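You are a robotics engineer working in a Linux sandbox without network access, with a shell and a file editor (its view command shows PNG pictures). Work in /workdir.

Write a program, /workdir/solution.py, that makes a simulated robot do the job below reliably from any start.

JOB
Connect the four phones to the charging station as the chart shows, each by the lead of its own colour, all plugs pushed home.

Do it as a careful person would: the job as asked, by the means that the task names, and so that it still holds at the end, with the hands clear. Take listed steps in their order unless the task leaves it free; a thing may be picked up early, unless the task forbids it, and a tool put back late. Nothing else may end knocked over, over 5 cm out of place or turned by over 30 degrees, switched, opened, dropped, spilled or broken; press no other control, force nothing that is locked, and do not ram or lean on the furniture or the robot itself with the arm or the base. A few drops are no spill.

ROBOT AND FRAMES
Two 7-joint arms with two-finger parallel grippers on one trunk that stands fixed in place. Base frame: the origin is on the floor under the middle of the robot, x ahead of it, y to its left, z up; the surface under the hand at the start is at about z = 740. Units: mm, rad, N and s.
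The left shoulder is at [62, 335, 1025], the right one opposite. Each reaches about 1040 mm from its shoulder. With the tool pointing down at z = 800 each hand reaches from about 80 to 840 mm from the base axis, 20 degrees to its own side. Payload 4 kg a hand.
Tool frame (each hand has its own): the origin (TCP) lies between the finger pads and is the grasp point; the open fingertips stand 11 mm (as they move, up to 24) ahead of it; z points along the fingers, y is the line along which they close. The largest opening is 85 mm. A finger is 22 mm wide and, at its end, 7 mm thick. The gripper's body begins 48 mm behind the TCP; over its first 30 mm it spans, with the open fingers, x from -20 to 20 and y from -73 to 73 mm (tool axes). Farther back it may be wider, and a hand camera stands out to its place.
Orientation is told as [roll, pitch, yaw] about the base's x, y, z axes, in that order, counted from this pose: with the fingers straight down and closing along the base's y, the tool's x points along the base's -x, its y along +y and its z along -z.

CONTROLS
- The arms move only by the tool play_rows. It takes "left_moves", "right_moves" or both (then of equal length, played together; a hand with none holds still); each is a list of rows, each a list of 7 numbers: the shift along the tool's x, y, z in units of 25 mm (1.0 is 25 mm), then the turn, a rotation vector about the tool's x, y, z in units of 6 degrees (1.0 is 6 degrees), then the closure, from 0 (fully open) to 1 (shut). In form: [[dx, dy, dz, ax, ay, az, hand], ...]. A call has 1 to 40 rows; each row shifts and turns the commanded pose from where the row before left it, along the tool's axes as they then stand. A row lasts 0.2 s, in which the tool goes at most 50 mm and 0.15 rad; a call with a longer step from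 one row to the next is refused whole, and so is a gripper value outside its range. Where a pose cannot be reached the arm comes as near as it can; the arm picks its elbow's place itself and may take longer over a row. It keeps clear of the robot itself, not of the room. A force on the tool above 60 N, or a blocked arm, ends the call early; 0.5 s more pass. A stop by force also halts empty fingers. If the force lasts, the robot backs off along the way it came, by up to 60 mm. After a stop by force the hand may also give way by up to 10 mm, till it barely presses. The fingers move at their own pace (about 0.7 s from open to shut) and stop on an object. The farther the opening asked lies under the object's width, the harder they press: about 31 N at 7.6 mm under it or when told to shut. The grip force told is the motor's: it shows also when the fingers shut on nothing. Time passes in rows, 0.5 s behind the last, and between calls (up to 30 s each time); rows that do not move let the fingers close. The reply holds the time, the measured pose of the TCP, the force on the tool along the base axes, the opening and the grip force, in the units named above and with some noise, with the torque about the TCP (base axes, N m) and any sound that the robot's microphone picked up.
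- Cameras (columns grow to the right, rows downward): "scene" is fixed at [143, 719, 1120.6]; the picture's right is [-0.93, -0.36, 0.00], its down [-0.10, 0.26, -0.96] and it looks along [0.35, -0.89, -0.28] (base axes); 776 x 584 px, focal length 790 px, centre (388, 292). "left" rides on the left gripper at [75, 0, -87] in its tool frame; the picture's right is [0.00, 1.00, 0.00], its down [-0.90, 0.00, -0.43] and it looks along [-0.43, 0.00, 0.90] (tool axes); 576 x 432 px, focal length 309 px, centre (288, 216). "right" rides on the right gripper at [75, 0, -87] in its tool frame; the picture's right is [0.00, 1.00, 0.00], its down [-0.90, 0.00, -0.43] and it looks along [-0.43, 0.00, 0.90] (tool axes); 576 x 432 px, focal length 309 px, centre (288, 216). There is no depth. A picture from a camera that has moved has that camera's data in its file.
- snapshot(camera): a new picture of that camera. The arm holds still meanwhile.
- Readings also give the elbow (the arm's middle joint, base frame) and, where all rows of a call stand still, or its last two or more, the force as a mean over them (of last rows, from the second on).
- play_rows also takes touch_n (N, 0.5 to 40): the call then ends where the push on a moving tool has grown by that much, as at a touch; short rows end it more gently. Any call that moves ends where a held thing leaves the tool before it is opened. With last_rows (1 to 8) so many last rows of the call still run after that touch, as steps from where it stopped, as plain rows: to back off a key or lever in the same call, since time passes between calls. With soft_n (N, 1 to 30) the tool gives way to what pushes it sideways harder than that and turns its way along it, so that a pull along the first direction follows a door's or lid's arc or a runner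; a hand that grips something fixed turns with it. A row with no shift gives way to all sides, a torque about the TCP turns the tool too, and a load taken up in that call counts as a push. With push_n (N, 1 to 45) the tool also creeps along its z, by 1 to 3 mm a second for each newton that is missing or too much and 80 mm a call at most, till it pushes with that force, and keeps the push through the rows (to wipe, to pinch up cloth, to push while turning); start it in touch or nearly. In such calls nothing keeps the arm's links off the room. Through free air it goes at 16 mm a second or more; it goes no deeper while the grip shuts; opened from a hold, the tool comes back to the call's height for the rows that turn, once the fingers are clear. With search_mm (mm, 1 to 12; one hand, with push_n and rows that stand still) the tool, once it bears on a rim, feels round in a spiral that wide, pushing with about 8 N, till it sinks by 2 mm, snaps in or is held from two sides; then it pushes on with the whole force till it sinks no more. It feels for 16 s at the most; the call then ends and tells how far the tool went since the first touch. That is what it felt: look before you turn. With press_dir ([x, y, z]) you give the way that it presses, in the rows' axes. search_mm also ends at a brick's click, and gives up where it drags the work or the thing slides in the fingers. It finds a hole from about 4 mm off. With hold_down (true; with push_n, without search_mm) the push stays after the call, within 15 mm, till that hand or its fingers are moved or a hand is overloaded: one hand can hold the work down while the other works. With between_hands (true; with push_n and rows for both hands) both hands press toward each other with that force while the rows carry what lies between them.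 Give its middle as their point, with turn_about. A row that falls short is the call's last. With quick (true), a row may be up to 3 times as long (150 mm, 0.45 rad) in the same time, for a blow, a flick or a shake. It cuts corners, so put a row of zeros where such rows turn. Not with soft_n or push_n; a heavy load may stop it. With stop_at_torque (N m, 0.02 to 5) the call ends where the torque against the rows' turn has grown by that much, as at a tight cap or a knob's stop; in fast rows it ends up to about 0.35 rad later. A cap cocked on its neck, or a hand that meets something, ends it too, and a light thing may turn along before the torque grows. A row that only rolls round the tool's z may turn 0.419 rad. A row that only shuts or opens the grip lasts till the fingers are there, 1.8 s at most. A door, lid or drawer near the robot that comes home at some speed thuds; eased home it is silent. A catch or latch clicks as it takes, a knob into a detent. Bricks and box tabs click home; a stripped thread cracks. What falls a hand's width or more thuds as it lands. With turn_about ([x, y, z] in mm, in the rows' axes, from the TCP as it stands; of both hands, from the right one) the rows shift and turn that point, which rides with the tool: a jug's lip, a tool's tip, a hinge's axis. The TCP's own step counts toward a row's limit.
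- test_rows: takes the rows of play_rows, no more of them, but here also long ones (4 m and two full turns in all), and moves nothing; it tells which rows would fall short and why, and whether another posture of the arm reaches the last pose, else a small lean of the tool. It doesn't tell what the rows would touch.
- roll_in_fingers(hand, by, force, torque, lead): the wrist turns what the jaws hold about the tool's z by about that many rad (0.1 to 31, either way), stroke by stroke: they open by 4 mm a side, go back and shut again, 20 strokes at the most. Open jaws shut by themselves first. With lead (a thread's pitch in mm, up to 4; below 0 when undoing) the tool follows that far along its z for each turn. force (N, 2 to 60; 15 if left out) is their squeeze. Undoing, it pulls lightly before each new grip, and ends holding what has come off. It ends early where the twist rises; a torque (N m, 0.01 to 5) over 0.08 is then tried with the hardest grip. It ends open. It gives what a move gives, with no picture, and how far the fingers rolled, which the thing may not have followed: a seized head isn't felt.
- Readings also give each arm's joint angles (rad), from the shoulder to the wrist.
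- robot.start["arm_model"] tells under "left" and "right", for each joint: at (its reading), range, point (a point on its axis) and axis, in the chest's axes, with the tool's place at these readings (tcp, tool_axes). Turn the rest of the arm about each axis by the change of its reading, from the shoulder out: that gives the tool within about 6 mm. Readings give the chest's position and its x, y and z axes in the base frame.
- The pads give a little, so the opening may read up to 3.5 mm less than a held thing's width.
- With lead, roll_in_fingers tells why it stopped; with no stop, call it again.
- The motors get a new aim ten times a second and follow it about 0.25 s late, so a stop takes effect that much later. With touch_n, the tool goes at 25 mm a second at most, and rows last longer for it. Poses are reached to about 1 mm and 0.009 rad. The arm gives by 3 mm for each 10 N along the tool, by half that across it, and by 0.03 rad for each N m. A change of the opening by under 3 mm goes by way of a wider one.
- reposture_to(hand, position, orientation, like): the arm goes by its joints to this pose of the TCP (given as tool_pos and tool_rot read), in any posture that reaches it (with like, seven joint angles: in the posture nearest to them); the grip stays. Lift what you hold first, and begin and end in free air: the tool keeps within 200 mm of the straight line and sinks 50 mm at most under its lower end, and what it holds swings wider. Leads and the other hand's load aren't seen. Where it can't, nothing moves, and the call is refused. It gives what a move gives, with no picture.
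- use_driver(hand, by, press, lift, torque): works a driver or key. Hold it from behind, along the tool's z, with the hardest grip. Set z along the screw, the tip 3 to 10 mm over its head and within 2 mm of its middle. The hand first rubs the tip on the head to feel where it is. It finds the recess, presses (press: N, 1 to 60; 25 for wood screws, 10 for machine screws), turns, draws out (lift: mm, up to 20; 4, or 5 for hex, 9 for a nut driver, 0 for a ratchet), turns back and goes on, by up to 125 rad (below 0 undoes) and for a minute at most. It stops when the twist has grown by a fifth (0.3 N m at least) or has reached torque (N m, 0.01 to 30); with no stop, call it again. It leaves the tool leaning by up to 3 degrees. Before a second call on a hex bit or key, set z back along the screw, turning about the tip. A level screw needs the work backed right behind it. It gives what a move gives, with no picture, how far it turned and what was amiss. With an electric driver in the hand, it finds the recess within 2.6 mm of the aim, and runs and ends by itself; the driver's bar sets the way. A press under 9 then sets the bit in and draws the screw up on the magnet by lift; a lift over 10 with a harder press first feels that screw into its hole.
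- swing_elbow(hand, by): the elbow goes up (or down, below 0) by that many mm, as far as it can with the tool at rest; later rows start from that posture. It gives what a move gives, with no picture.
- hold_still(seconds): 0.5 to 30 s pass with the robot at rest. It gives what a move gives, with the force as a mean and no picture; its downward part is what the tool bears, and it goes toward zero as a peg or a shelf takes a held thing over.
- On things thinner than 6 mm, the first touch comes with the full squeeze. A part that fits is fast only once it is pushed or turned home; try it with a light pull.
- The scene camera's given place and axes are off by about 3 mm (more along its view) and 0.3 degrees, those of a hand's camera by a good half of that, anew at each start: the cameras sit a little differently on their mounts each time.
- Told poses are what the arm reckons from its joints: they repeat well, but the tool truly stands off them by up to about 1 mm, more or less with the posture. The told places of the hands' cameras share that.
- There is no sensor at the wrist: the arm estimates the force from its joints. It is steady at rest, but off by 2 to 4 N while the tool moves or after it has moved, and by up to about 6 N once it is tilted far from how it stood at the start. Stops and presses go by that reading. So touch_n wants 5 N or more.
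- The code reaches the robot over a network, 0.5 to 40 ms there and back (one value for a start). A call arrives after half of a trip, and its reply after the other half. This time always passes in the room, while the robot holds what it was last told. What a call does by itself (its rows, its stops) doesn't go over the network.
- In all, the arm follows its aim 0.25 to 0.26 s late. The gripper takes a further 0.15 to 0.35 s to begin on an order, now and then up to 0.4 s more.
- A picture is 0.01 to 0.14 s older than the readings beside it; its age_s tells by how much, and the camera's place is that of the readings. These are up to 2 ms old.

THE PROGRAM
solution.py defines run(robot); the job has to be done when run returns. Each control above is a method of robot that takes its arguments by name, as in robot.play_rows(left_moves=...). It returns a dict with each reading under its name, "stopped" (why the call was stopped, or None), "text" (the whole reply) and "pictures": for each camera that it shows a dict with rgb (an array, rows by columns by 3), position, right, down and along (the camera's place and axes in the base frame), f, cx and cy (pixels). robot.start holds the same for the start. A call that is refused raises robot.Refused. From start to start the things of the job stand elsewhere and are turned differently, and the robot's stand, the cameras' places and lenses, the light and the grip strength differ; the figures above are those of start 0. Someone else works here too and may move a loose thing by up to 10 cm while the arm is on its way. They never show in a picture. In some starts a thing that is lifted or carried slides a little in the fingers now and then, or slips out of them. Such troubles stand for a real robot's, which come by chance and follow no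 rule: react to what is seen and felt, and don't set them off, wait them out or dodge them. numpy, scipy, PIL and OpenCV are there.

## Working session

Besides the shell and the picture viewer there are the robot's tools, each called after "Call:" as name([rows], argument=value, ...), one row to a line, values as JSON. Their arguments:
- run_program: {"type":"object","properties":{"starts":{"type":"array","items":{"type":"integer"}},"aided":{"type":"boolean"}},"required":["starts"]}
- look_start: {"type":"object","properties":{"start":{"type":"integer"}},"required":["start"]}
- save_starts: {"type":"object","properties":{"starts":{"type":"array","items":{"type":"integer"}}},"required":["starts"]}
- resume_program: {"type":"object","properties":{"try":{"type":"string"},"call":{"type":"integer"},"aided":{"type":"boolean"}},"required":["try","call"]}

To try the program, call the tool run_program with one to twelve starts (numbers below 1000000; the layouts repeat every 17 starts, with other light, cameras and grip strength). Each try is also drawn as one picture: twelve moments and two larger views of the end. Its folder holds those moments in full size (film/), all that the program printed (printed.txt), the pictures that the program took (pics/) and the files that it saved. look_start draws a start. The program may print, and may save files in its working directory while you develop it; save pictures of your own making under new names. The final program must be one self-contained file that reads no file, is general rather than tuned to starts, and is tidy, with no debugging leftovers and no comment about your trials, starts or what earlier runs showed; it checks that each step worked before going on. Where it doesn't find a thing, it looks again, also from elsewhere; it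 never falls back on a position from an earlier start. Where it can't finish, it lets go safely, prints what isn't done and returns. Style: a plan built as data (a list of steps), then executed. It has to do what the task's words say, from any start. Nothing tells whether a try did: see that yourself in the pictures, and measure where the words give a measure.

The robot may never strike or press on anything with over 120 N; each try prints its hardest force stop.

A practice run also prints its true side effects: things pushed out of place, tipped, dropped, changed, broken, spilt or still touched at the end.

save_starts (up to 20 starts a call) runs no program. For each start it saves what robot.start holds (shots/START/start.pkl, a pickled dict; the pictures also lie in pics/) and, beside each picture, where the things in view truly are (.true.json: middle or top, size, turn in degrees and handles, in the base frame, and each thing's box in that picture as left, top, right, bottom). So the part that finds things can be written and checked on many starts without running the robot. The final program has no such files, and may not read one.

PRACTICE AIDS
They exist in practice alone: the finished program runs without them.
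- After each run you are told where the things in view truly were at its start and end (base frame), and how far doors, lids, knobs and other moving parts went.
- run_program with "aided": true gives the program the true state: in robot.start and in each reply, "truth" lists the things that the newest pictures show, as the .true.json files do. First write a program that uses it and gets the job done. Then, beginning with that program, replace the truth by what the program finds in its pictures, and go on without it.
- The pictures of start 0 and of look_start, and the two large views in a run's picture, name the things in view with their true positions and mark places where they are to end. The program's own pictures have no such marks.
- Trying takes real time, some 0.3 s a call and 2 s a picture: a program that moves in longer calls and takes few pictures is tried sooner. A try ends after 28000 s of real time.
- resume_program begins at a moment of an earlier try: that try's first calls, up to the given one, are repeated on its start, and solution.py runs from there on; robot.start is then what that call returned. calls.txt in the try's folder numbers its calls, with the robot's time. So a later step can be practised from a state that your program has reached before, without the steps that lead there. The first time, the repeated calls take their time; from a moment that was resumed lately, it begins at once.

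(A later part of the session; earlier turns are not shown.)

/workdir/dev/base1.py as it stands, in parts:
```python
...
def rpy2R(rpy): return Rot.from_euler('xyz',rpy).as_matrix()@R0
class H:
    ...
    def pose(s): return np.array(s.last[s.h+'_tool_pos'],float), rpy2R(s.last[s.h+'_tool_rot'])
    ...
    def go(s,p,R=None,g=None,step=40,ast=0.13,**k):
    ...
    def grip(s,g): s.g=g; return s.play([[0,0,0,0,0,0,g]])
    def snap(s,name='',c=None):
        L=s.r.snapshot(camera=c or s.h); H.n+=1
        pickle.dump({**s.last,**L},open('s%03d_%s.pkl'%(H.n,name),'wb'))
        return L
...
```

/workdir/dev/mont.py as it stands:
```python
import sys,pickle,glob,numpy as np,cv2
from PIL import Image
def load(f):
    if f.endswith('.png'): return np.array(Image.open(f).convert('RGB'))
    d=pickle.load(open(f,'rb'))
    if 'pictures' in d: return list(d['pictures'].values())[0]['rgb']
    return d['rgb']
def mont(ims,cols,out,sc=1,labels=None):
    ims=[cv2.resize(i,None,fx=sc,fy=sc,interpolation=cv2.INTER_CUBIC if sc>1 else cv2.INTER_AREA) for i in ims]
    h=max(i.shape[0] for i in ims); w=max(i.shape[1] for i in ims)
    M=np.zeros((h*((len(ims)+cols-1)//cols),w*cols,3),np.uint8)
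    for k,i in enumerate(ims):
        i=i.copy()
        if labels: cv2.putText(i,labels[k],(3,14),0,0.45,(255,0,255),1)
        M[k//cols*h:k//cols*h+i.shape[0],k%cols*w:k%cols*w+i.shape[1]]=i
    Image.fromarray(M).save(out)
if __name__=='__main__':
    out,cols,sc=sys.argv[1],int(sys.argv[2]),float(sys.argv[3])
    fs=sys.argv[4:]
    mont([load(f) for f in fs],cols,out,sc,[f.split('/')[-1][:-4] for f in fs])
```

Call:
run_program(starts=[3,6,9], aided=true)

```text
start 3: the program ran to its end; ended at 262 s after 234 calls; force stops 0; side effects: none; picture: runs/007_start3/film.png
truly, at the start (base frame, mm): red lead middle [269.0, -187.0, 742.0]; wide red plug middle [329.0, -84.0, 744.0], turned -55.0 degrees; slim red plug middle [386.0, -166.0, 743.0], turned -55.0 degrees; green lead middle [341.0, 53.0, 742.0]; wide green plug middle [451.0, 97.0, 744.0], turned -93.0 degrees; slim green plug middle [445.0, -2.0, 743.0], turned -93.0 degrees; yellow lead middle [352.0, -315.0, 742.0]; wide yellow plug middle [451.0, -249.0, 744.0], turned -81.0 degrees; slim yellow plug middle [466.0, -348.0, 743.0], turned -81.0 degrees; blue lead middle [331.0, 88.0, 743.0]; wide blue plug middle [442.0, 131.0, 744.0], turned -93.0 degrees; slim blue plug middle [436.0, 32.0, 743.0], turned -93.0 degrees; return label middle [468.0, -455.0, 815.0], turned -90.0 degrees; blue cased phone middle [546.0, -273.0, 771.0], turned -90.0 degrees; label feeder middle [516.0, -455.0, 777.0], turned -90.0 degrees; yellow cased phone middle [546.0, -193.0, 771.0], turned -90.0 degrees
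truly, at the end (base frame, mm): red lead middle [325.0, 93.0, 766.0]; wide red plug middle [364.0, -15.0, 744.0], turned 50.0 degrees; slim red plug middle [467.0, 143.0, 771.0], turned -90.0 degrees; green lead middle [353.0, 74.0, 748.0]; wide green plug middle [451.0, 98.0, 744.0], turned -95.0 degrees; slim green plug middle [467.0, 63.0, 771.0], turned -90.0 degrees; yellow lead middle [352.0, -315.0, 742.0]; wide yellow plug middle [451.0, -249.0, 744.0], turned -81.0 degrees; slim yellow plug middle [466.0, -348.0, 743.0], turned -81.0 degrees; blue lead middle [331.0, 88.0, 743.0]; wide blue plug middle [442.0, 131.0, 744.0], turned -93.0 degrees; slim blue plug middle [436.0, 32.0, 743.0], turned -93.0 degrees; green cased phone middle [546.0, 63.0, 771.0], turned -90.0 degrees; red cased phone middle [546.0, 143.0, 771.0], turned -90.0 degrees; return label middle [468.0, -455.0, 815.0], turned -90.0 degrees; blue cased phone middle [546.0, -273.0, 771.0], turned -90.0 degrees
531 tip [-25.5   0.   51.3] rot [0.012, 0.059, 0.176] F [-1.3, 1.4, 0.0] w 0.0  
   ([451.0, -249.0, 744.0], -81.0, 90)
   probe [-18.97 -68.46  29.13] rot [0.0, 0.057, 0.015] F [-2.2, 0.1, -0.3] w 0.0  
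   push [ -5.57 -68.16  28.13] rot [0.0, 0.057, 0.015] F [-1.3, 0.4, -0.3] w 0.0  
   ([451.0, -249.0, 744.0], -81.0, 90)
wide red -147,-19 35 t0 0-8 | slim red -90,-101 35 t0 0-7 | slim green -31,63 -3 t0 0-7 | wide blue -34,196 -3 t0 0-8 | slim blue -40,97 -3 t0 0-7
slim green left far 510 tip [-21.    0.   21.5] rot [0.002, 0.005, -0.056] F [0.6, -0.7, -0.6] w 12.0  
   ([448.0, 64.0, 770.0], -90.0, 90)
   probe [-0.55 -0.82  0.65] rot [0.001, 0.007, -0.007] F [-5.9, 1.2, 2.6] w 12.0  
   push [ 3.95 -0.49  0.47] rot [0.007, 0.016, -0.007] F [-13.2, 1.0, 5.8] w 12.0 snap 
   ([468.0, 63.0, 771.0], -90.0, 90)
wide red -147,-19 35 t0 0-8 | slim red -90,-101 35 t0 0-7 | wide blue -34,196 -3 t0 0-8 | slim blue -40,97 -3 t0 0-7
wide blue right far 601 tip [-25.5   0.   64.5] rot [-0.002, 0.078, -0.028] F [-1.3, 0.1, 0.6] w 0.0  
   ([442.0, 131.0, 744.0], -93.0, 90)
   probe [-21.75 -96.79  39.93] rot [0.005, 0.077, 0.019] F [-0.9, 0.3, -0.5] w 0.0  
   push [ -9.45 -96.69  38.93] rot [0.005, 0.077, 0.019] F [-1.1, 1.5, -0.7] w 0.0  
   ([442.0, 131.0, 744.0], -93.0, 90)
wide red -147,-19 35 t0 0-8 | slim red -90,-101 35 t0 0-7 | slim blue -40,97 -3 t0 0-7
slim blue right far 523 tip [-21.    0.   65.2] rot [0.0, 0.08, -0.028] F [-0.8, -0.2, -1.1] w 0.0  
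   ([436.0, 32.0, 743.0], -93.0, 90)
   probe [-19.52 -97.68  39.05] rot [0.004, 0.079, 0.023] F [-2.1, 1.3, -0.1] w 0.0  
   push [-10.32 -96.78  38.45] rot [0.004, 0.079, 0.023] F [-1.5, -0.1, -1.4] w 0.0  
   ([436.0, 32.0, 743.0], -93.0, 90)
wide red -147,-19 35 t0 0-8 | slim red -90,-101 35 t0 0-7
slim red left far 596 tip [-21.    0.   21.7] rot [0.004, 0.002, 0.609] F [0.6, 1.0, 3.1] w 12.0  
   ([447.0, 143.0, 771.0], -90.0, 90)
   probe [-0.36 -0.14  0.45] rot [0.002, 0.012, -0.004] F [-5.5, 1.1, 1.1] w 12.0  
   push [ 4.44 -0.32  0.16] rot [0.004, 0.021, -0.005] F [-11.7, 2.1, 2.2] w 12.0 snap 
   ([467.0, 143.0, 771.0], -90.0, 90)
wide red -112,50 140 t0 0-8
wide red right far 511 tip [-25.5   0.   69.9] rot [-0.049, 0.064, -0.674] F [-1.0, 1.4, 0.8] w 0.0  
   ([364.0, -15.0, 744.0], 50.0, 90)
   probe [-25.46 -97.7   38.95] rot [0.0, 0.077, 0.025] F [-2.1, 0.1, -0.4] w 0.0  
   push [-11.96 -97.2   37.95] rot [0.0, 0.077, 0.025] F [-1.5, 0.8, -0.7] w 0.0  
   ([364.0, -15.0, 744.0], 50.0, 90)

start 6: the program ran to its end; ended at 276 s after 234 calls; force stops 0; side effects: none; picture: runs/007_start6/film.png
truly, at the start (base frame, mm): red lead middle [311.0, 89.0, 744.0]; wide red plug middle [407.0, 160.0, 744.0], turned -78.0 degrees; slim red plug middle [426.0, 62.0, 744.0], turned -80.0 degrees; green lead middle [322.0, 247.0, 743.0]; wide green plug middle [397.0, 341.0, 744.0], turned -62.0 degrees; slim green plug middle [439.0, 250.0, 743.0], turned -66.0 degrees; yellow lead middle [316.0, -8.0, 743.0]; wide yellow plug middle [434.0, -16.0, 744.0], turned -117.0 degrees; slim yellow plug middle [387.0, -104.0, 743.0], turned -119.0 degrees; blue lead middle [337.0, 144.0, 743.0]; wide blue plug middle [434.0, 204.0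, 745.0], turned -87.0 degrees; slim blue plug middle [453.0, 107.0, 743.0], turned -84.0 degrees; red cased phone middle [596.0, 293.0, 771.0], turned -90.0 degrees; return label middle [518.0, -305.0, 815.0], turned -90.0 degrees; green cased phone middle [596.0, 213.0, 771.0], turned -90.0 degrees; blue cased phone middle [596.0, -123.0, 771.0], turned -90.0 degrees
truly, at the end (base frame, mm): red lead middle [322.0, 78.0, 743.0]; wide red plug middle [428.0, 135.0, 744.0], turned -81.0 degrees; slim red plug middle [426.0, 62.0, 743.0], turned -77.0 degrees; green lead middle [363.0, 199.0, 743.0]; wide green plug middle [395.0, 337.0, 744.0], turned -35.0 degrees; slim green plug middle [437.0, 237.0, 744.0], turned -10.0 degrees; yellow lead middle [377.0, -14.0, 753.0]; wide yellow plug middle [435.0, -16.0, 744.0], turned -125.0 degrees; slim yellow plug middle [517.0, -43.0, 771.0], turned -90.0 degrees; blue lead middle [417.0, 14.0, 751.0]; wide blue plug middle [435.0, 201.0, 750.0], turned -31.0 degrees; slim blue plug middle [517.0, -123.0, 771.0], turned -90.0 degrees; yellow cased phone middle [596.0, -43.0, 771.0], turned -90.0 degrees; blue cased phone middle [596.0, -123.0, 771.0], turned -90.0 degrees; return label middle [518.0, -305.0, 815.0], turned -90.0 degrees; slim charger middle [370.0, -255.0, 748.0], turned 0.0 degrees
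.381] F [-0.1, 0.9, 0.6] w 0.0  
   ([437.0, 237.0, 744.0], -10.0, 90)
   probe [-62.18 168.95  21.12] rot [-0.007, 0.004, -0.017] F [-0.1, 1.5, 0.4] w 0.0  
   push [-53.58 169.05  21.42] rot [-0.007, 0.004, -0.017] F [-2.0, 2.0, 0.4] w 0.0  
   ([437.0, 237.0, 744.0], -10.0, 90)
wide red -98,51 9 t-2 0-9 | slim red -100,-23 11 t0 0-7 | wide green -131,252 55 t0 0-8 | wide yellow -92,-101 -27 t0 0-8 | slim yellow -139,-189 -29 t0 0-7
wide yellow left far 511 tip [-25.5   0.   42.5] rot [-0.005, -0.002, -0.492] F [0.3, 0.8, 1.8] w 0.0  
   ([434.0, -16.0, 744.0], -117.0, 90)
   probe [-63.71 169.21  21.2 ] rot [-0.003, 0.0, -0.018] F [-1.2, 1.9, -1.2] w 0.0  
   push [-50.91 168.91  21.1 ] rot [-0.003, 0.0, -0.018] F [-0.3, 1.1, 1.3] w 0.0  
   ([434.0, -16.0, 744.0], -117.0, 90)
wide red -98,51 9 t-2 0-9 | slim red -100,-23 11 t0 0-7 | wide green -131,252 55 t0 0-8 | slim yellow -139,-189 -29 t0 0-7
wide red left far 511 tip [-25.5   0.   41.8] rot [-0.007, 0.002, 0.141] F [0.8, 2.0, 2.4] w 0.0  
   ([428.0, 136.0, 744.0], -81.0, 88)
   probe [-66.3  169.2   20.72] rot [-0.003, 0.007, -0.019] F [-0.3, 2.7, -0.2] w 0.0  
   push [-52.9  169.1   20.82] rot [-0.003, 0.007, -0.019] F [-0.3, 1.6, 0.4] w 0.0  
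   ([428.0, 136.0, 744.0], -81.0, 88)
slim red -100,-23 11 t0 0-7 | wide green -131,252 55 t0 0-8 | slim yellow -139,-189 -29 t0 0-7
slim red left far 465 tip [-21.    0.   42.3] rot [-0.005, 0.0, 0.173] F [-0.4, 0.6, 1.5] w 0.0  
   ([426.0, 62.0, 743.0], -79.0, 90)
   probe [-62.59 169.37  20.36] rot [-0.007, 0.002, -0.016] F [-1.8, 0.5, -0.9] w 0.0  
   push [-53.29 169.28  20.36] rot [-0.009, 0.002, -0.016] F [-1.4, 1.0, -0.5] w 0.0  
   ([426.0, 62.0, 743.0], -79.0, 90)
wide green -131,252 55 t0 0-8 | slim yellow -139,-189 -29 t0 0-7
wide green left far 542 tip [-25.5   0.   40.6] rot [-0.004, 0.007, 0.943] F [1.0, 1.5, 2.7] w 0.0  
   ([395.0, 337.0, 744.0], -35.0, 90)
   probe [-67.59 169.59  21.35] rot [-0.005, 0.002, -0.016] F [-1.6, 2.1, -1.4] w 0.0  
   push [-54.49 169.59  21.45] rot [-0.005, 0.002, -0.016] F [-1.7, 0.8, -1.9] w 0.0  
   ([395.0, 337.0, 744.0], -35.0, 90)
slim yellow -139,-189 -29 t0 0-7
slim yellow right far 548 tip [-21.    0.   21.3] rot [0.0, 0.0, -0.504] F [1.2, -1.8, 0.0] w 12.1  
   ([497.0, -42.0, 770.0], -90.0, 90)
   probe [-0.25  1.46  0.55] rot [0.0, 0.007, 0.003] F [-6.3, -1.9, 2.1] w 12.1  
   push [5.2  0.18 0.41] rot [-0.005, 0.014, 0.004] F [-11.9, -4.6, 5.7] w 12.1 snap 
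   ([517.0, -43.0, 771.0], -90.0, 90)

start 9: the program ran to its end; ended at 245 s after 234 calls; force stops 0; side effects: none; picture: runs/007_start9/film.png
truly, at the start (base frame, mm): red lead middle [299.0, -32.0, 742.0]; wide red plug middle [404.0, 16.0, 744.0], turned -87.0 degrees; slim red plug middle [409.0, -84.0, 743.0], turned -92.0 degrees; green lead middle [337.0, 200.0, 742.0]; wide green plug middle [406.0, 297.0, 744.0], turned -60.0 degrees; slim green plug middle [455.0, 210.0, 743.0], turned -60.0 degrees; yellow lead middle [379.0, -45.0, 743.0]; wide yellow plug middle [494.0, -7.0, 744.0], turned -98.0 degrees; slim yellow plug middle [479.0, -106.0, 743.0], turned -98.0 degrees; blue lead middle [317.0, 0.0, 743.0]; wide blue plug middle [423.0, 52.0, 744.0], turned -89.0 degrees; slim blue plug middle [426.0, -48.0, 743.0], turned -89.0 degrees; return label middle [518.0, -355.0, 815.0], turned -90.0 degrees; red cased phone middle [596.0, 243.0, 771.0], turned -90.0 degrees; green cased phone middle [596.0, 163.0, 771.0], turned -90.0 degrees; blue cased phone middle [596.0, -173.0, 771.0], turned -90.0 degrees
truly, at the end (base frame, mm): red lead middle [472.0, 55.0, 764.0]; wide red plug middle [467.0, 76.0, 747.0], turned -30.0 degrees; slim red plug middle [505.0, 201.0, 750.0], turned -49.0 degrees; green lead middle [429.0, 81.0, 767.0]; wide green plug middle [517.0, 3.0, 774.0], turned -90.0 degrees; slim green plug middle [517.0, 163.0, 771.0], turned -90.0 degrees; yellow lead middle [439.0, -43.0, 761.0]; wide yellow plug middle [490.0, 42.0, 747.0], turned -48.0 degrees; slim yellow plug middle [517.0, -93.0, 771.0], turned -90.0 degrees; blue lead middle [446.0, -71.0, 759.0]; wide blue plug middle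 [509.0, 6.0, 748.0], turned 100.0 degrees; slim blue plug middle [517.0, -173.0, 771.0], turned -90.0 degrees; green cased phone middle [596.0, 163.0, 771.0], turned -90.0 degrees; yellow cased phone middle [596.0, -93.0, 771.0], turned -90.0 degrees; red cased phone middle [596.0, 243.0, 771.0], turned -90.0 degrees; blue cased phone middle [596.0, -173.0, 771.0], turned -90.0 degrees
truly, parts that move: teal mailer left inner wall turns from 90 (shut) to 0 (open) degrees: -0 at the start, -0 to -0 on the way, -0 at the end
496.0, 164.0, 769.0], -90.0, 90)
   probe [ 2.08 -0.62  0.78] rot [0.003, 0.001, -0.004] F [-6.9, 1.5, 4.1] w 11.9  
   push [ 7.19 -1.34  0.59] rot [0.005, 0.01, -0.007] F [-12.8, 1.5, 5.8] w 11.9 snap 
   ([518.0, 163.0, 771.0], -90.0, 90)
wide red -122,-19 2 t0 0-8 | slim red -115,-111 -1 t0 0-7 | wide green -120,262 30 t0 0-8 | wide blue -103,17 1 t0 0-8 | slim blue -100,-83 1 t0 0-7
slim blue right far 491 tip [-21.    0.   21.3] rot [0.0, -0.004, 0.017] F [1.1, -0.8, 0.6] w 11.9  
   ([497.0, -173.0, 770.0], -90.0, 91)
   probe [1.54 0.58 0.24] rot [0.002, 0.003, 0.002] F [-5.7, -0.4, 2.3] w 11.9  
   push [6.84 0.24 0.25] rot [0.0, 0.012, 0.002] F [-12.5, -0.3, 4.2] w 11.9 snap 
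   ([518.0, -173.0, 771.0], -90.0, 90)
wide red -122,-19 1 t0 0-8 | slim red -117,-115 -2 t0 0-7 | wide green -120,262 30 t0 0-8 | wide blue -101,16 10 t-1 0-9
wide blue right far 554 tip [-25.5   0.   25. ] rot [0.002, -0.007, 0.173] F [0.3, 2.8, -0.4] w 16.5  ght hand): the held thing left the tool; the comma
   ([494.0, -28.0, 779.0], -90.0, 90)
   probe [1.5  0.75 2.5 ] rot [0.0, 0.004, 0.002] F [-5.9, -2.0, 2.0] w 16.5  
   push [-0.11  1.15 -0.5 ] rot [-0.011, 0.028, 0.005] F [0.2, 0.8, 0.1] w 16.7  ght hand): the held thing left the tool; the comma
   ([506.0, -25.0, 744.0], -108.0, 90)
wide red -122,-21 0 t0 0-8 | slim red -117,-115 -2 t0 0-7 | wide green -120,262 30 t0 0-8
slim red left far 540 tip [-21.    0.   20.5] rot [0.003, -0.005, -0.042] F [-1.0, -1.5, -1.5] w 11.9  
   ([496.0, 243.0, 769.0], -90.0, 90)
   probe [ 1.5 -0.9  0.8] rot [0.005, 0.0, 0.0] F [-8.0, 0.9, 3.0] w 11.9  
   push [ 6.31 -1.34  0.71] rot [0.005, 0.009, -0.007] F [-13.6, -1.0, 4.8] w 11.9 snap 
   ([518.0, 243.0, 771.0], -90.0, 90)
wide red -111,1 -20 t0 0-8 | wide green -120,262 30 t0 0-8
wide red left far 534 tip [-25.5   0.   28.2] rot [0.004, -0.005, -0.351] F [1.9, 1.9, 4.9] w 12.7  
   ([423.0, 112.0, 746.0], -2.0, 90)
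   probe [ 4.1  -0.18 -0.5 ] rot [0.0, 0.0, -0.003] F [-2.1, 1.0, -1.5] w 6.5  
   push [10.4   0.41 -1.05] rot [0.003, 0.014, -0.007] F [-12.3, 1.1, 0.1] w 6.5  
   ([447.0, 100.0, 750.0], 27.0, 75)
wide green -120,262 33 t0 0-8
wide green left far 569 tip [-25.5   0.   19.9] rot [0.0, 0.002, 0.576] F [2.1, 0.5, -0.5] w 15.9  
   ([493.0, 4.0, 773.0], -90.0, 90)
   probe [ 0.76 -0.62 -0.35] rot [0.004, 0.002, 0.0] F [-4.5, 2.4, -0.4] w 15.9  
   push [ 7.76 -1.26 -0.4 ] rot [0.007, 0.012, -0.004] F [-15.5, 2.6, 3.1] w 15.9 snap 
   ([517.0, 3.0, 774.0], -90.0, 90)
```

```bash
cd /workdir; head -5 runs/007_start3/calls.txt | cut -c1-300; python3 - <<'EOF'
import pickle,glob
for s in (3,6,9):
  seen=0
  for f in sorted(glob.glob(f'runs/007_start{s}/s*.pkl')):
    d=pickle.load(open(f,'rb'))
    ex={k:v for k,v in d.items() if not any(k.startswith(x) for x in ('left_','right_','chest','truth','pictures','text','taken','t','heard')) and 'allow' not in k and v}
    if ex and seen<5: print(f,ex); seen+=1
EOF
python3 dev/mont.py v/a.png 4 0.8 $(ls runs/007_start9/s*over*.pkl | sed -n '1,2p;5,18p')
```

```text
1 1.2 s play_rows
2 2.5 s play_rows
3 2.5 s snapshot
4 2.6 s snapshot
5 5.2 s play_rows
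runs/007_start3/s021_nadir_wide_green.pkl {'right hand out of reach, approached as far as the arm can': 'row 8 (row 8: joint 7 at its end (1 is at the shoulder); short by 38.0 mm and 0.035 rad)'}
runs/007_start3/s045_nadir_wide_blue.pkl {'right hand out of reach, approached as far as the arm can': 'row 10 (row 10: joint 6, 7 at its end (1 is at the shoulder); short by 31.0 mm and 0.017 rad)'}
runs/007_start6/s024_aim_wide_blue.pkl {'left hand out of reach, approached as far as the arm can': 'row 1 (row 1: joint 6, 7 at its end (1 is at the shoulder); short by 5.0 mm and 0.0 rad)'}
runs/007_start6/s025_probe_wide_blue.pkl {'left hand out of reach, approached as far as the arm can': 'row 4 (row 4: joint 6, 7 at its end (1 is at the shoulder); short by 4.0 mm and 0.0 rad)'}
runs/007_start9/s047_grip_wide_blue.pkl {'stopped in row 1 (right hand)': 'the held thing left the tool; the commanded pose is now the measured one'}
```

View /workdir/v/a.png

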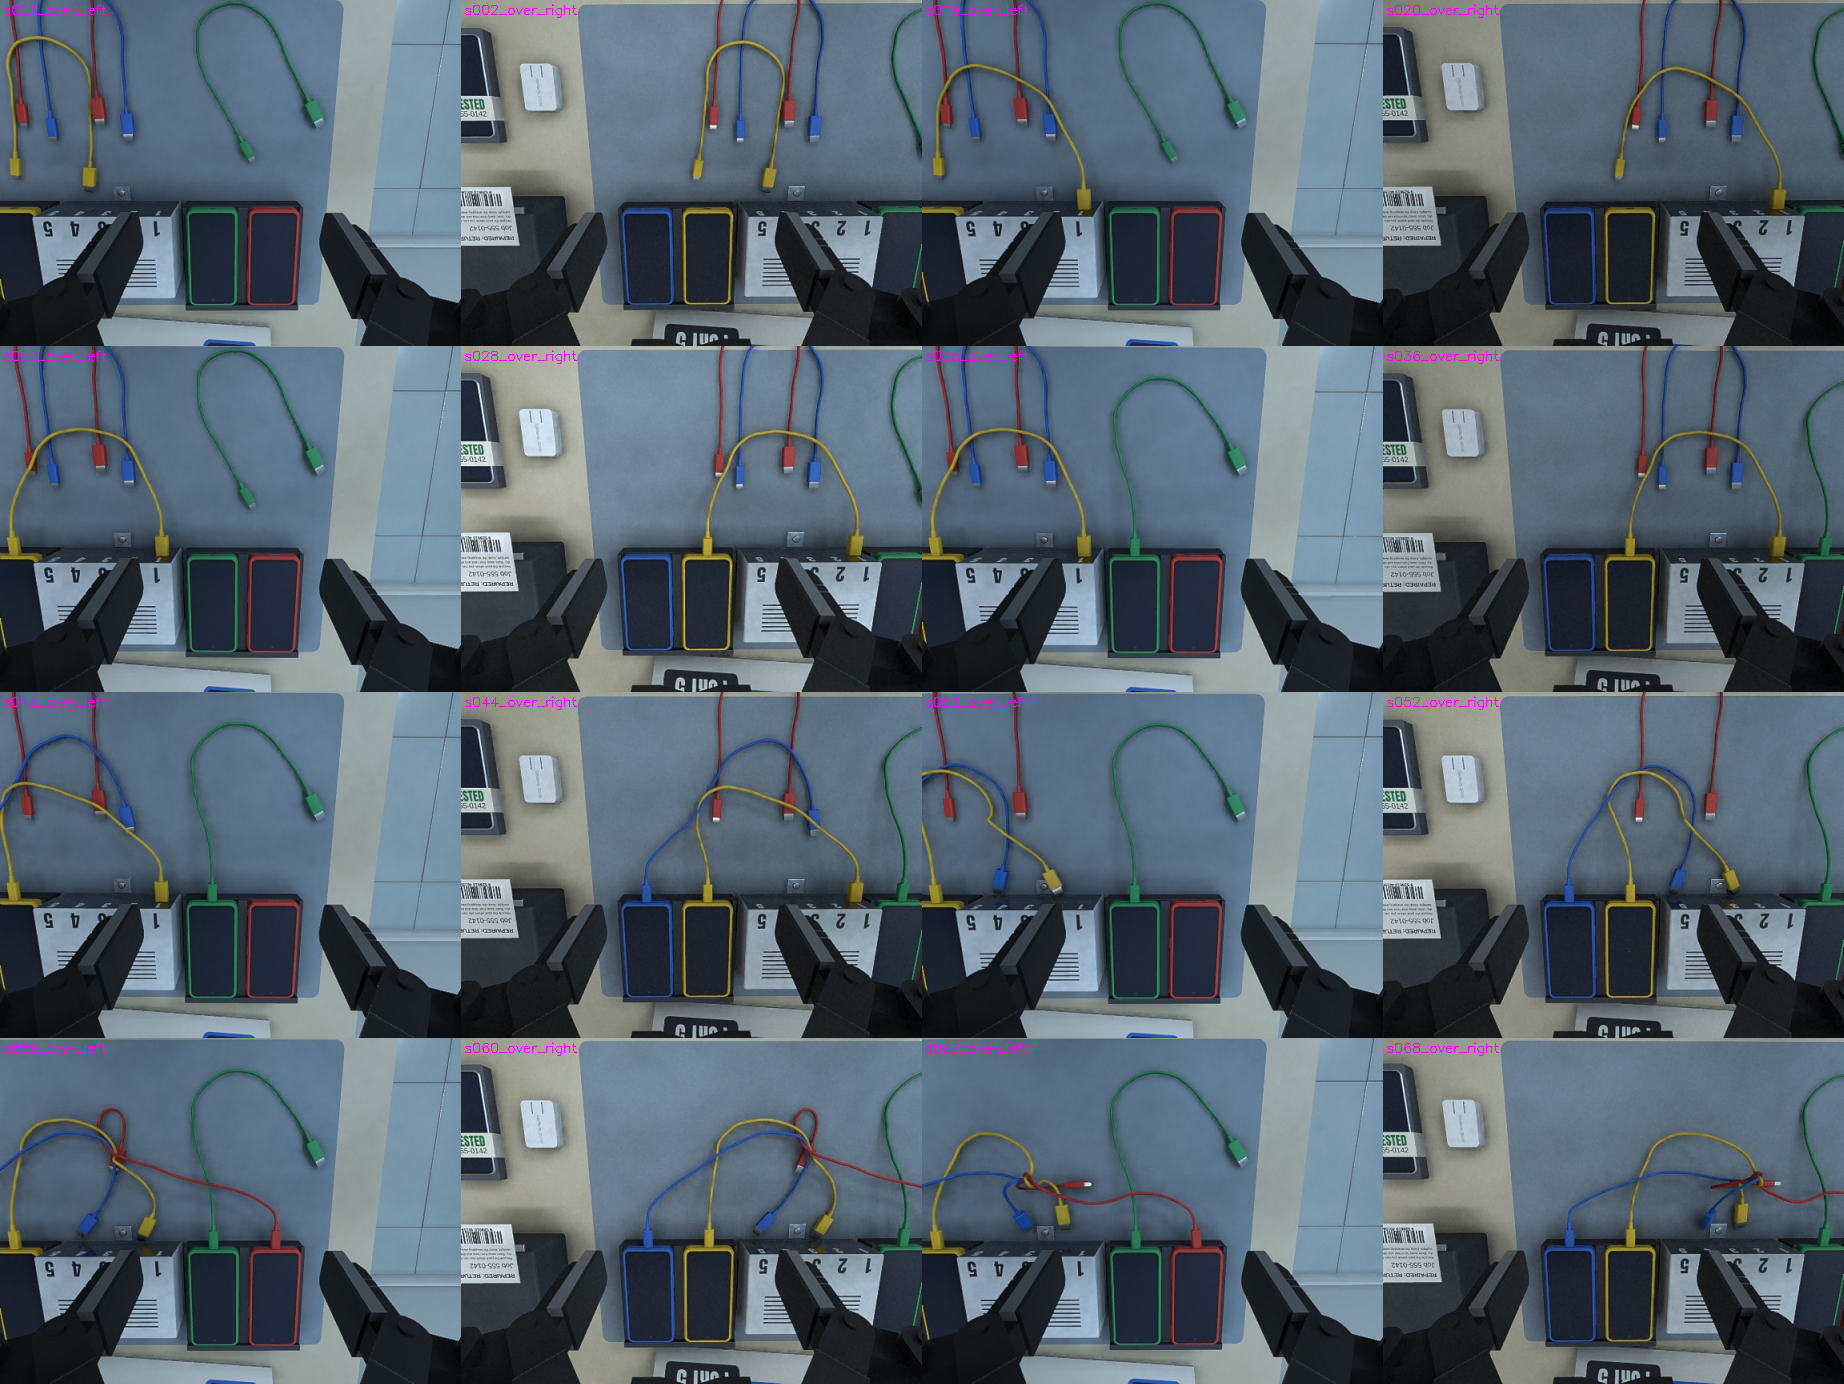

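View /workdir/runs/007_start9/film.png

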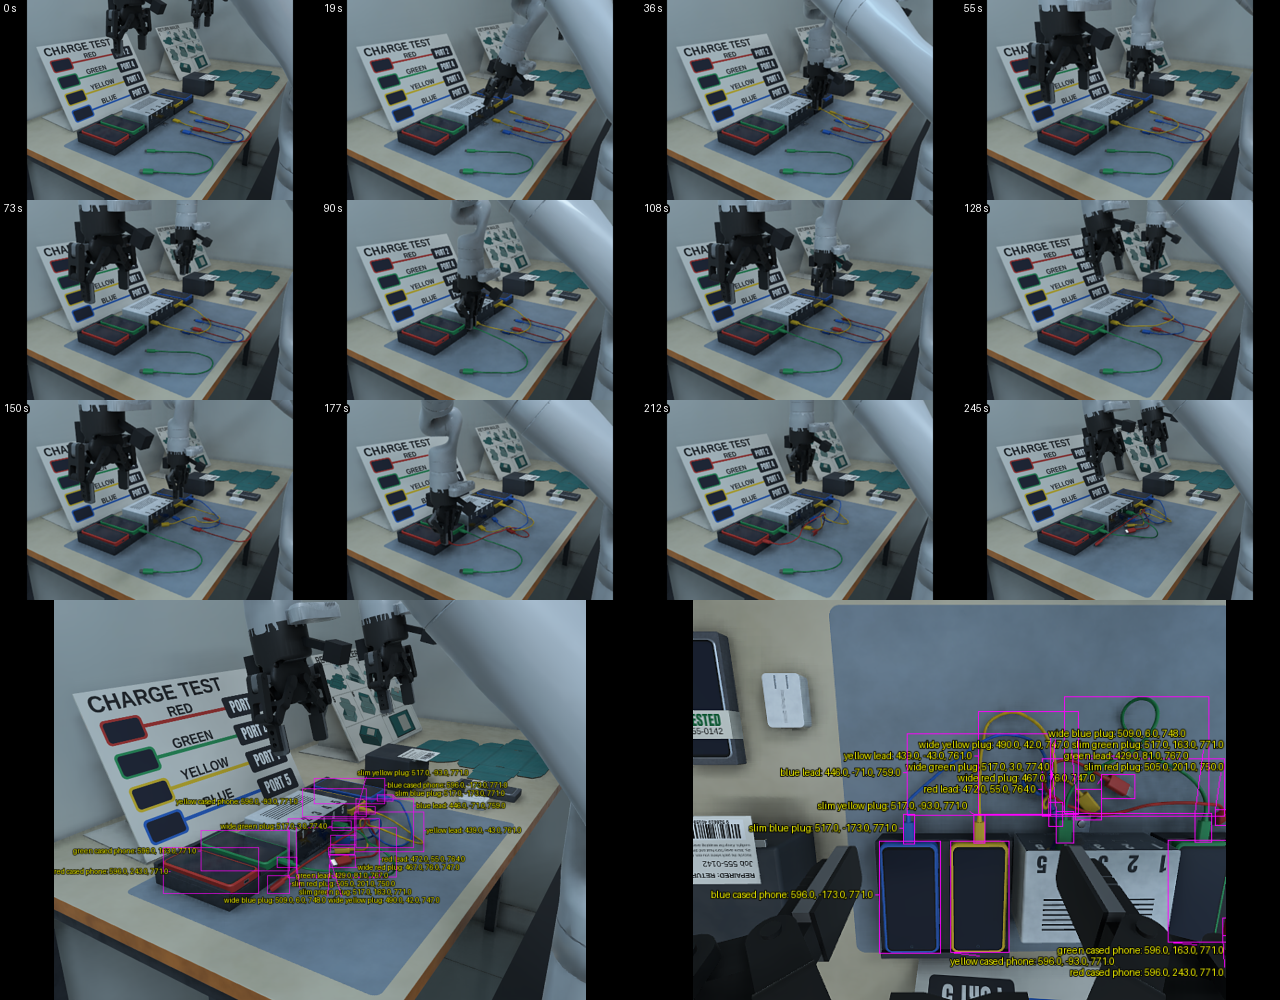

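```bash
cd /workdir; python3 - <<'EOF'
import pickle,glob
for i in range(17):
    d=pickle.load(open(f'shots/{i}/start.pkl','rb'))
    print(i,d['left_joint angles'],d['right_joint angles'])
for f in sorted(glob.glob(f'runs/007_start9/s*.pkl')):
    if 'grip' in f or 'aim' in f:
        d=pickle.load(open(f,'rb')); h=list(d['pictures'])[0]
        print(f[17:-4],h,d[h+'_tool_pos'],d[h+'_tool_rot'][2],d[h+'_joint angles'],d[h+'_elbow'])
EOF
```

```text
0 [0.358, 0.407, -0.326, 1.347, 0.129, 1.408, 2.461] [-0.77, 0.529, -1.414, 1.461, 0.522, 1.587, 2.531]
1 [-0.098, 0.288, -0.674, 1.541, 0.182, 1.375, 2.55] [-0.234, 0.281, -0.834, 1.468, 0.206, 1.484, 2.543]
2 [0.143, 0.284, -0.405, 1.496, 0.113, 1.384, 2.587] [-0.572, 0.365, -1.276, 1.534, 0.351, 1.499, 2.435]
3 [0.031, 0.356, -0.634, 1.487, 0.215, 1.365, 2.464] [0.768, 0.501, 1.196, 1.62, -0.475, 1.349, -2.648]
4 [-0.717, 0.51, -1.274, 1.569, 0.492, 1.428, 2.548] [-0.295, 0.557, -0.96, 1.433, 0.457, 1.384, 2.466]
5 [-0.161, 0.248, -0.684, 1.564, 0.159, 1.388, 2.602] [-0.106, 0.316, -0.754, 1.433, 0.215, 1.475, 2.499]
6 [0.33, 0.379, 0.639, 1.55, -0.232, 1.29, -2.803] [0.122, 0.38, -0.565, 1.449, 0.206, 1.37, 2.445]
7 [-0.124, 0.325, -0.389, 1.574, 0.127, 1.269, 2.857] [-0.234, 0.513, -0.862, 1.372, 0.386, 1.431, 2.525]
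8 [0.574, 0.545, 0.911, 1.447, -0.431, 1.361, -2.784] [0.143, 0.353, -0.524, 1.381, 0.175, 1.456, 2.482]
9 [-0.489, 0.614, -1.244, 1.452, 0.576, 1.484, 2.396] [-0.307, 0.522, -0.974, 1.351, 0.428, 1.485, 2.505]
10 [0.063, 0.382, -0.627, 1.484, 0.225, 1.347, 2.436] [-0.4, 0.312, -1.035, 1.515, 0.267, 1.466, 2.498]
11 [0.346, 0.393, -0.349, 1.239, 0.131, 1.531, 2.466] [1.983, -0.653, 1.309, 1.656, 0.628, 1.658, 2.468]
12 [0.337, 0.716, -0.571, 0.866, 0.363, 1.639, 2.379] [2.004, -0.641, 1.333, 1.646, 0.621, 1.649, 2.473]
13 [-0.199, 0.346, -0.49, 1.604, 0.171, 1.236, 2.819] [0.005, 0.375, -0.702, 1.443, 0.241, 1.41, 2.431]
14 [0.311, 0.389, -0.382, 1.274, 0.141, 1.504, 2.464] [0.752, 0.473, 1.279, 1.459, -0.454, 1.539, -2.634]
15 [-0.072, 0.534, -0.695, 1.358, 0.34, 1.37, 2.52] [-0.611, 0.576, -1.299, 1.499, 0.555, 1.484, 2.45]
16 [0.11, 0.297, -0.492, 1.361, 0.14, 1.515, 2.552] [-0.627, 0.569, -1.283, 1.529, 0.548, 1.45, 2.461]
015_grip_wide_yellow left [486.5, -5.8, 764.9] -0.14 [0.211, 1.077, -0.89, 1.47, 0.918, 1.044, 1.958] [422.1, 259.9, 1228.2]
016_aim_wide_yellow left [485.2, 99.3, 794.5] -0.002 [-0.03, 0.946, -0.915, 1.682, 0.887, 0.981, 1.923] [397.9, 347.7, 1275.1]
023_grip_slim_yellow right [473.4, -104.9, 764.5] -0.122 [0.016, 0.935, -0.796, 1.751, 0.873, 0.848, 1.792] [396.0, -331.8, 1278.0]
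024_aim_slim_yellow right [491.3, -92.3, 791.0] -0.002 [0.009, 0.935, -0.857, 1.658, 0.841, 0.953, 1.958] [396.1, -335.0, 1278.0]
031_grip_slim_green left [450.2, 206.7, 764.0] 0.525 [-0.185, 0.831, -0.735, 1.969, 0.885, 0.693, 1.503] [361.0, 393.9, 1312.0]
032_aim_slim_green left [491.1, 162.4, 790.0] -0.003 [-0.169, 0.918, -0.902, 1.765, 0.899, 0.929, 2.014] [384.9, 393.1, 1283.9]
039_grip_slim_blue right [420.3, -47.8, 764.6] 0.017 [0.168, 0.923, -0.806, 1.796, 0.897, 0.833, 1.733] [389.9, -281.8, 1282.0]
040_aim_slim_blue right [490.9, -172.4, 790.6] 0.0 [-0.176, 0.89, -0.86, 1.78, 0.857, 0.89, 2.059] [378.0, -393.9, 1293.1]
047_grip_wide_blue right [418.3, 49.9, 769.0] 0.173 [0.361, 1.012, -0.831, 1.557, 0.867, 0.969, 1.843] [394.0, -212.0, 1251.8]
048_aim_wide_blue right [486.6, -28.8, 801.7] 0.0 [0.157, 0.949, -0.836, 1.543, 0.796, 1.007, 1.92] [396.0, -284.2, 1274.1]
055_grip_slim_red left [401.5, -80.5, 763.8] -0.042 [0.449, 1.03, -0.805, 1.508, 0.848, 0.977, 1.679] [386.0, 181.1, 1245.9]
056_aim_slim_red left [490.1, 241.8, 790.0] 0.0 [-0.342, 0.871, -0.874, 1.85, 0.888, 0.866, 2.157] [356.9, 444.0, 1300.1]
063_grip_wide_red left [406.2, 38.6, 772.2] -0.351 [0.162, 0.935, -0.883, 1.812, 0.949, 0.88, 1.981] [393.1, 283.1, 1277.9]
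064_aim_wide_red left [483.5, 65.9, 800.7] -0.003 [0.072, 0.927, -0.853, 1.623, 0.812, 0.981, 1.943] [393.0, 314.1, 1281.1]
071_grip_wide_green left [398.6, 292.5, 763.9] 0.576 [-0.333, 0.712, -0.614, 2.19, 0.887, 0.508, 1.588] [314.9, 425.0, 1346.1]
072_aim_wide_green left [483.5, 2.9, 792.7] 0.0 [0.225, 0.983, -0.817, 1.487, 0.794, 1.025, 1.897] [400.1, 260.1, 1261.9]
```

```bash
cd /workdir; cat > dev/e6.py <<'EOF'
CAM=np.array([75,0,-87.])
def camto(b,c,pitch,yaw=0,g=None):
    R=rpy2R([0,pitch,yaw]); L=b.go(np.array(c)-R@CAM,R,g=g)
    if 'reach' in L['text']: print('SHORT',c,L['text'].split('\n')[-1][50:]); b.cp,b.cR=b.pose()
def run(robot):
    A={'left':H(robot,'left'),'right':H(robot,'right')}
    T={t['name']:t for t in robot.start['truth']}
    for c,o in (('green',128),('red',208),('yellow',-128),('blue',-208)):
        if c+' cased phone' in T: t=T[c+' cased phone']; fx=t['centre'][0]-70; yc=t['centre'][1]-o
    sg={'left':1,'right':-1}
    for h,b in A.items():
        like=[-0.3,0.2,-0.3,1.55,0.06,1.4,3.0]
        like=[0.2*sg[h]-0.2,0.2,-0.5,1.55,0.1,1.4,2.6]
        try:
            b.last=robot.reposture_to(hand=h,position=[400,sg[h]*260,1100],orientation=[0,0,0],like=[-0.2,0.2,-0.5,1.55,0.1,1.4,2.6]); b.cp,b.cR=b.pose()
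            print(h,b.last['t'],b.last[h+'_joint angles'])
        except robot.Refused as e: print('REF',e)
    def park(h): A[h].go([400,sg[h]*420,1000],rpy2R([0,0,sg[h]*0.3]),g=0)
    park('right'); b=A['left']
    camto(b,[400,0,1250],0.0); b.snap('high_left')
    camto(b,[fx-140,yc+140,1080],0.2); b.snap('over_left')
    for u,v in ((-100,180),(-230,180),(-230,0),(-100,0)):
        camto(b,[fx+u,yc+v,970],0.1); b.snap('close_left')
    camto(b,[fx-150,yc,900],-0.35); b.snap('ports_left')
    camto(b,[fx-150,yc+168,900],-0.35); b.snap('socks_left')
    camto(b,[fx-230,yc+100,930],0); b.snap('fingers_left')
    b.grip(0.65); b.snap('fingers30_left')
    park('left'); b=A['right']
    camto(b,[fx-140,yc-140,1080],0.2); b.snap('over_right')
    camto(b,[fx-150,yc,1050],-0.9); b.snap('chart1')
    camto(b,[fx-20,yc-100,1000],-0.7); b.snap('chart2')
    camto(b,[fx-150,yc,900],-0.35); b.snap('ports_right')
    camto(b,[fx-150,yc-168,900],-0.35); b.snap('socks_right')
    for u,v in ((-100,-180),(-230,-180)):
        camto(b,[fx+u,yc+v,970],0.1); b.snap('close_right')
    camto(b,[fx-230,yc-100,930],0); b.snap('fingers_right')
    b.grip(0.65); b.snap('fingers30_right')
    pickle.dump((fx,yc),open('frame.pkl','wb'))
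EOF
cat dev/base1.py dev/e6.py > solution.py; df -h . | tail -1
```

```text
/dev/vda        252G  1.8G   80G   3% /
```

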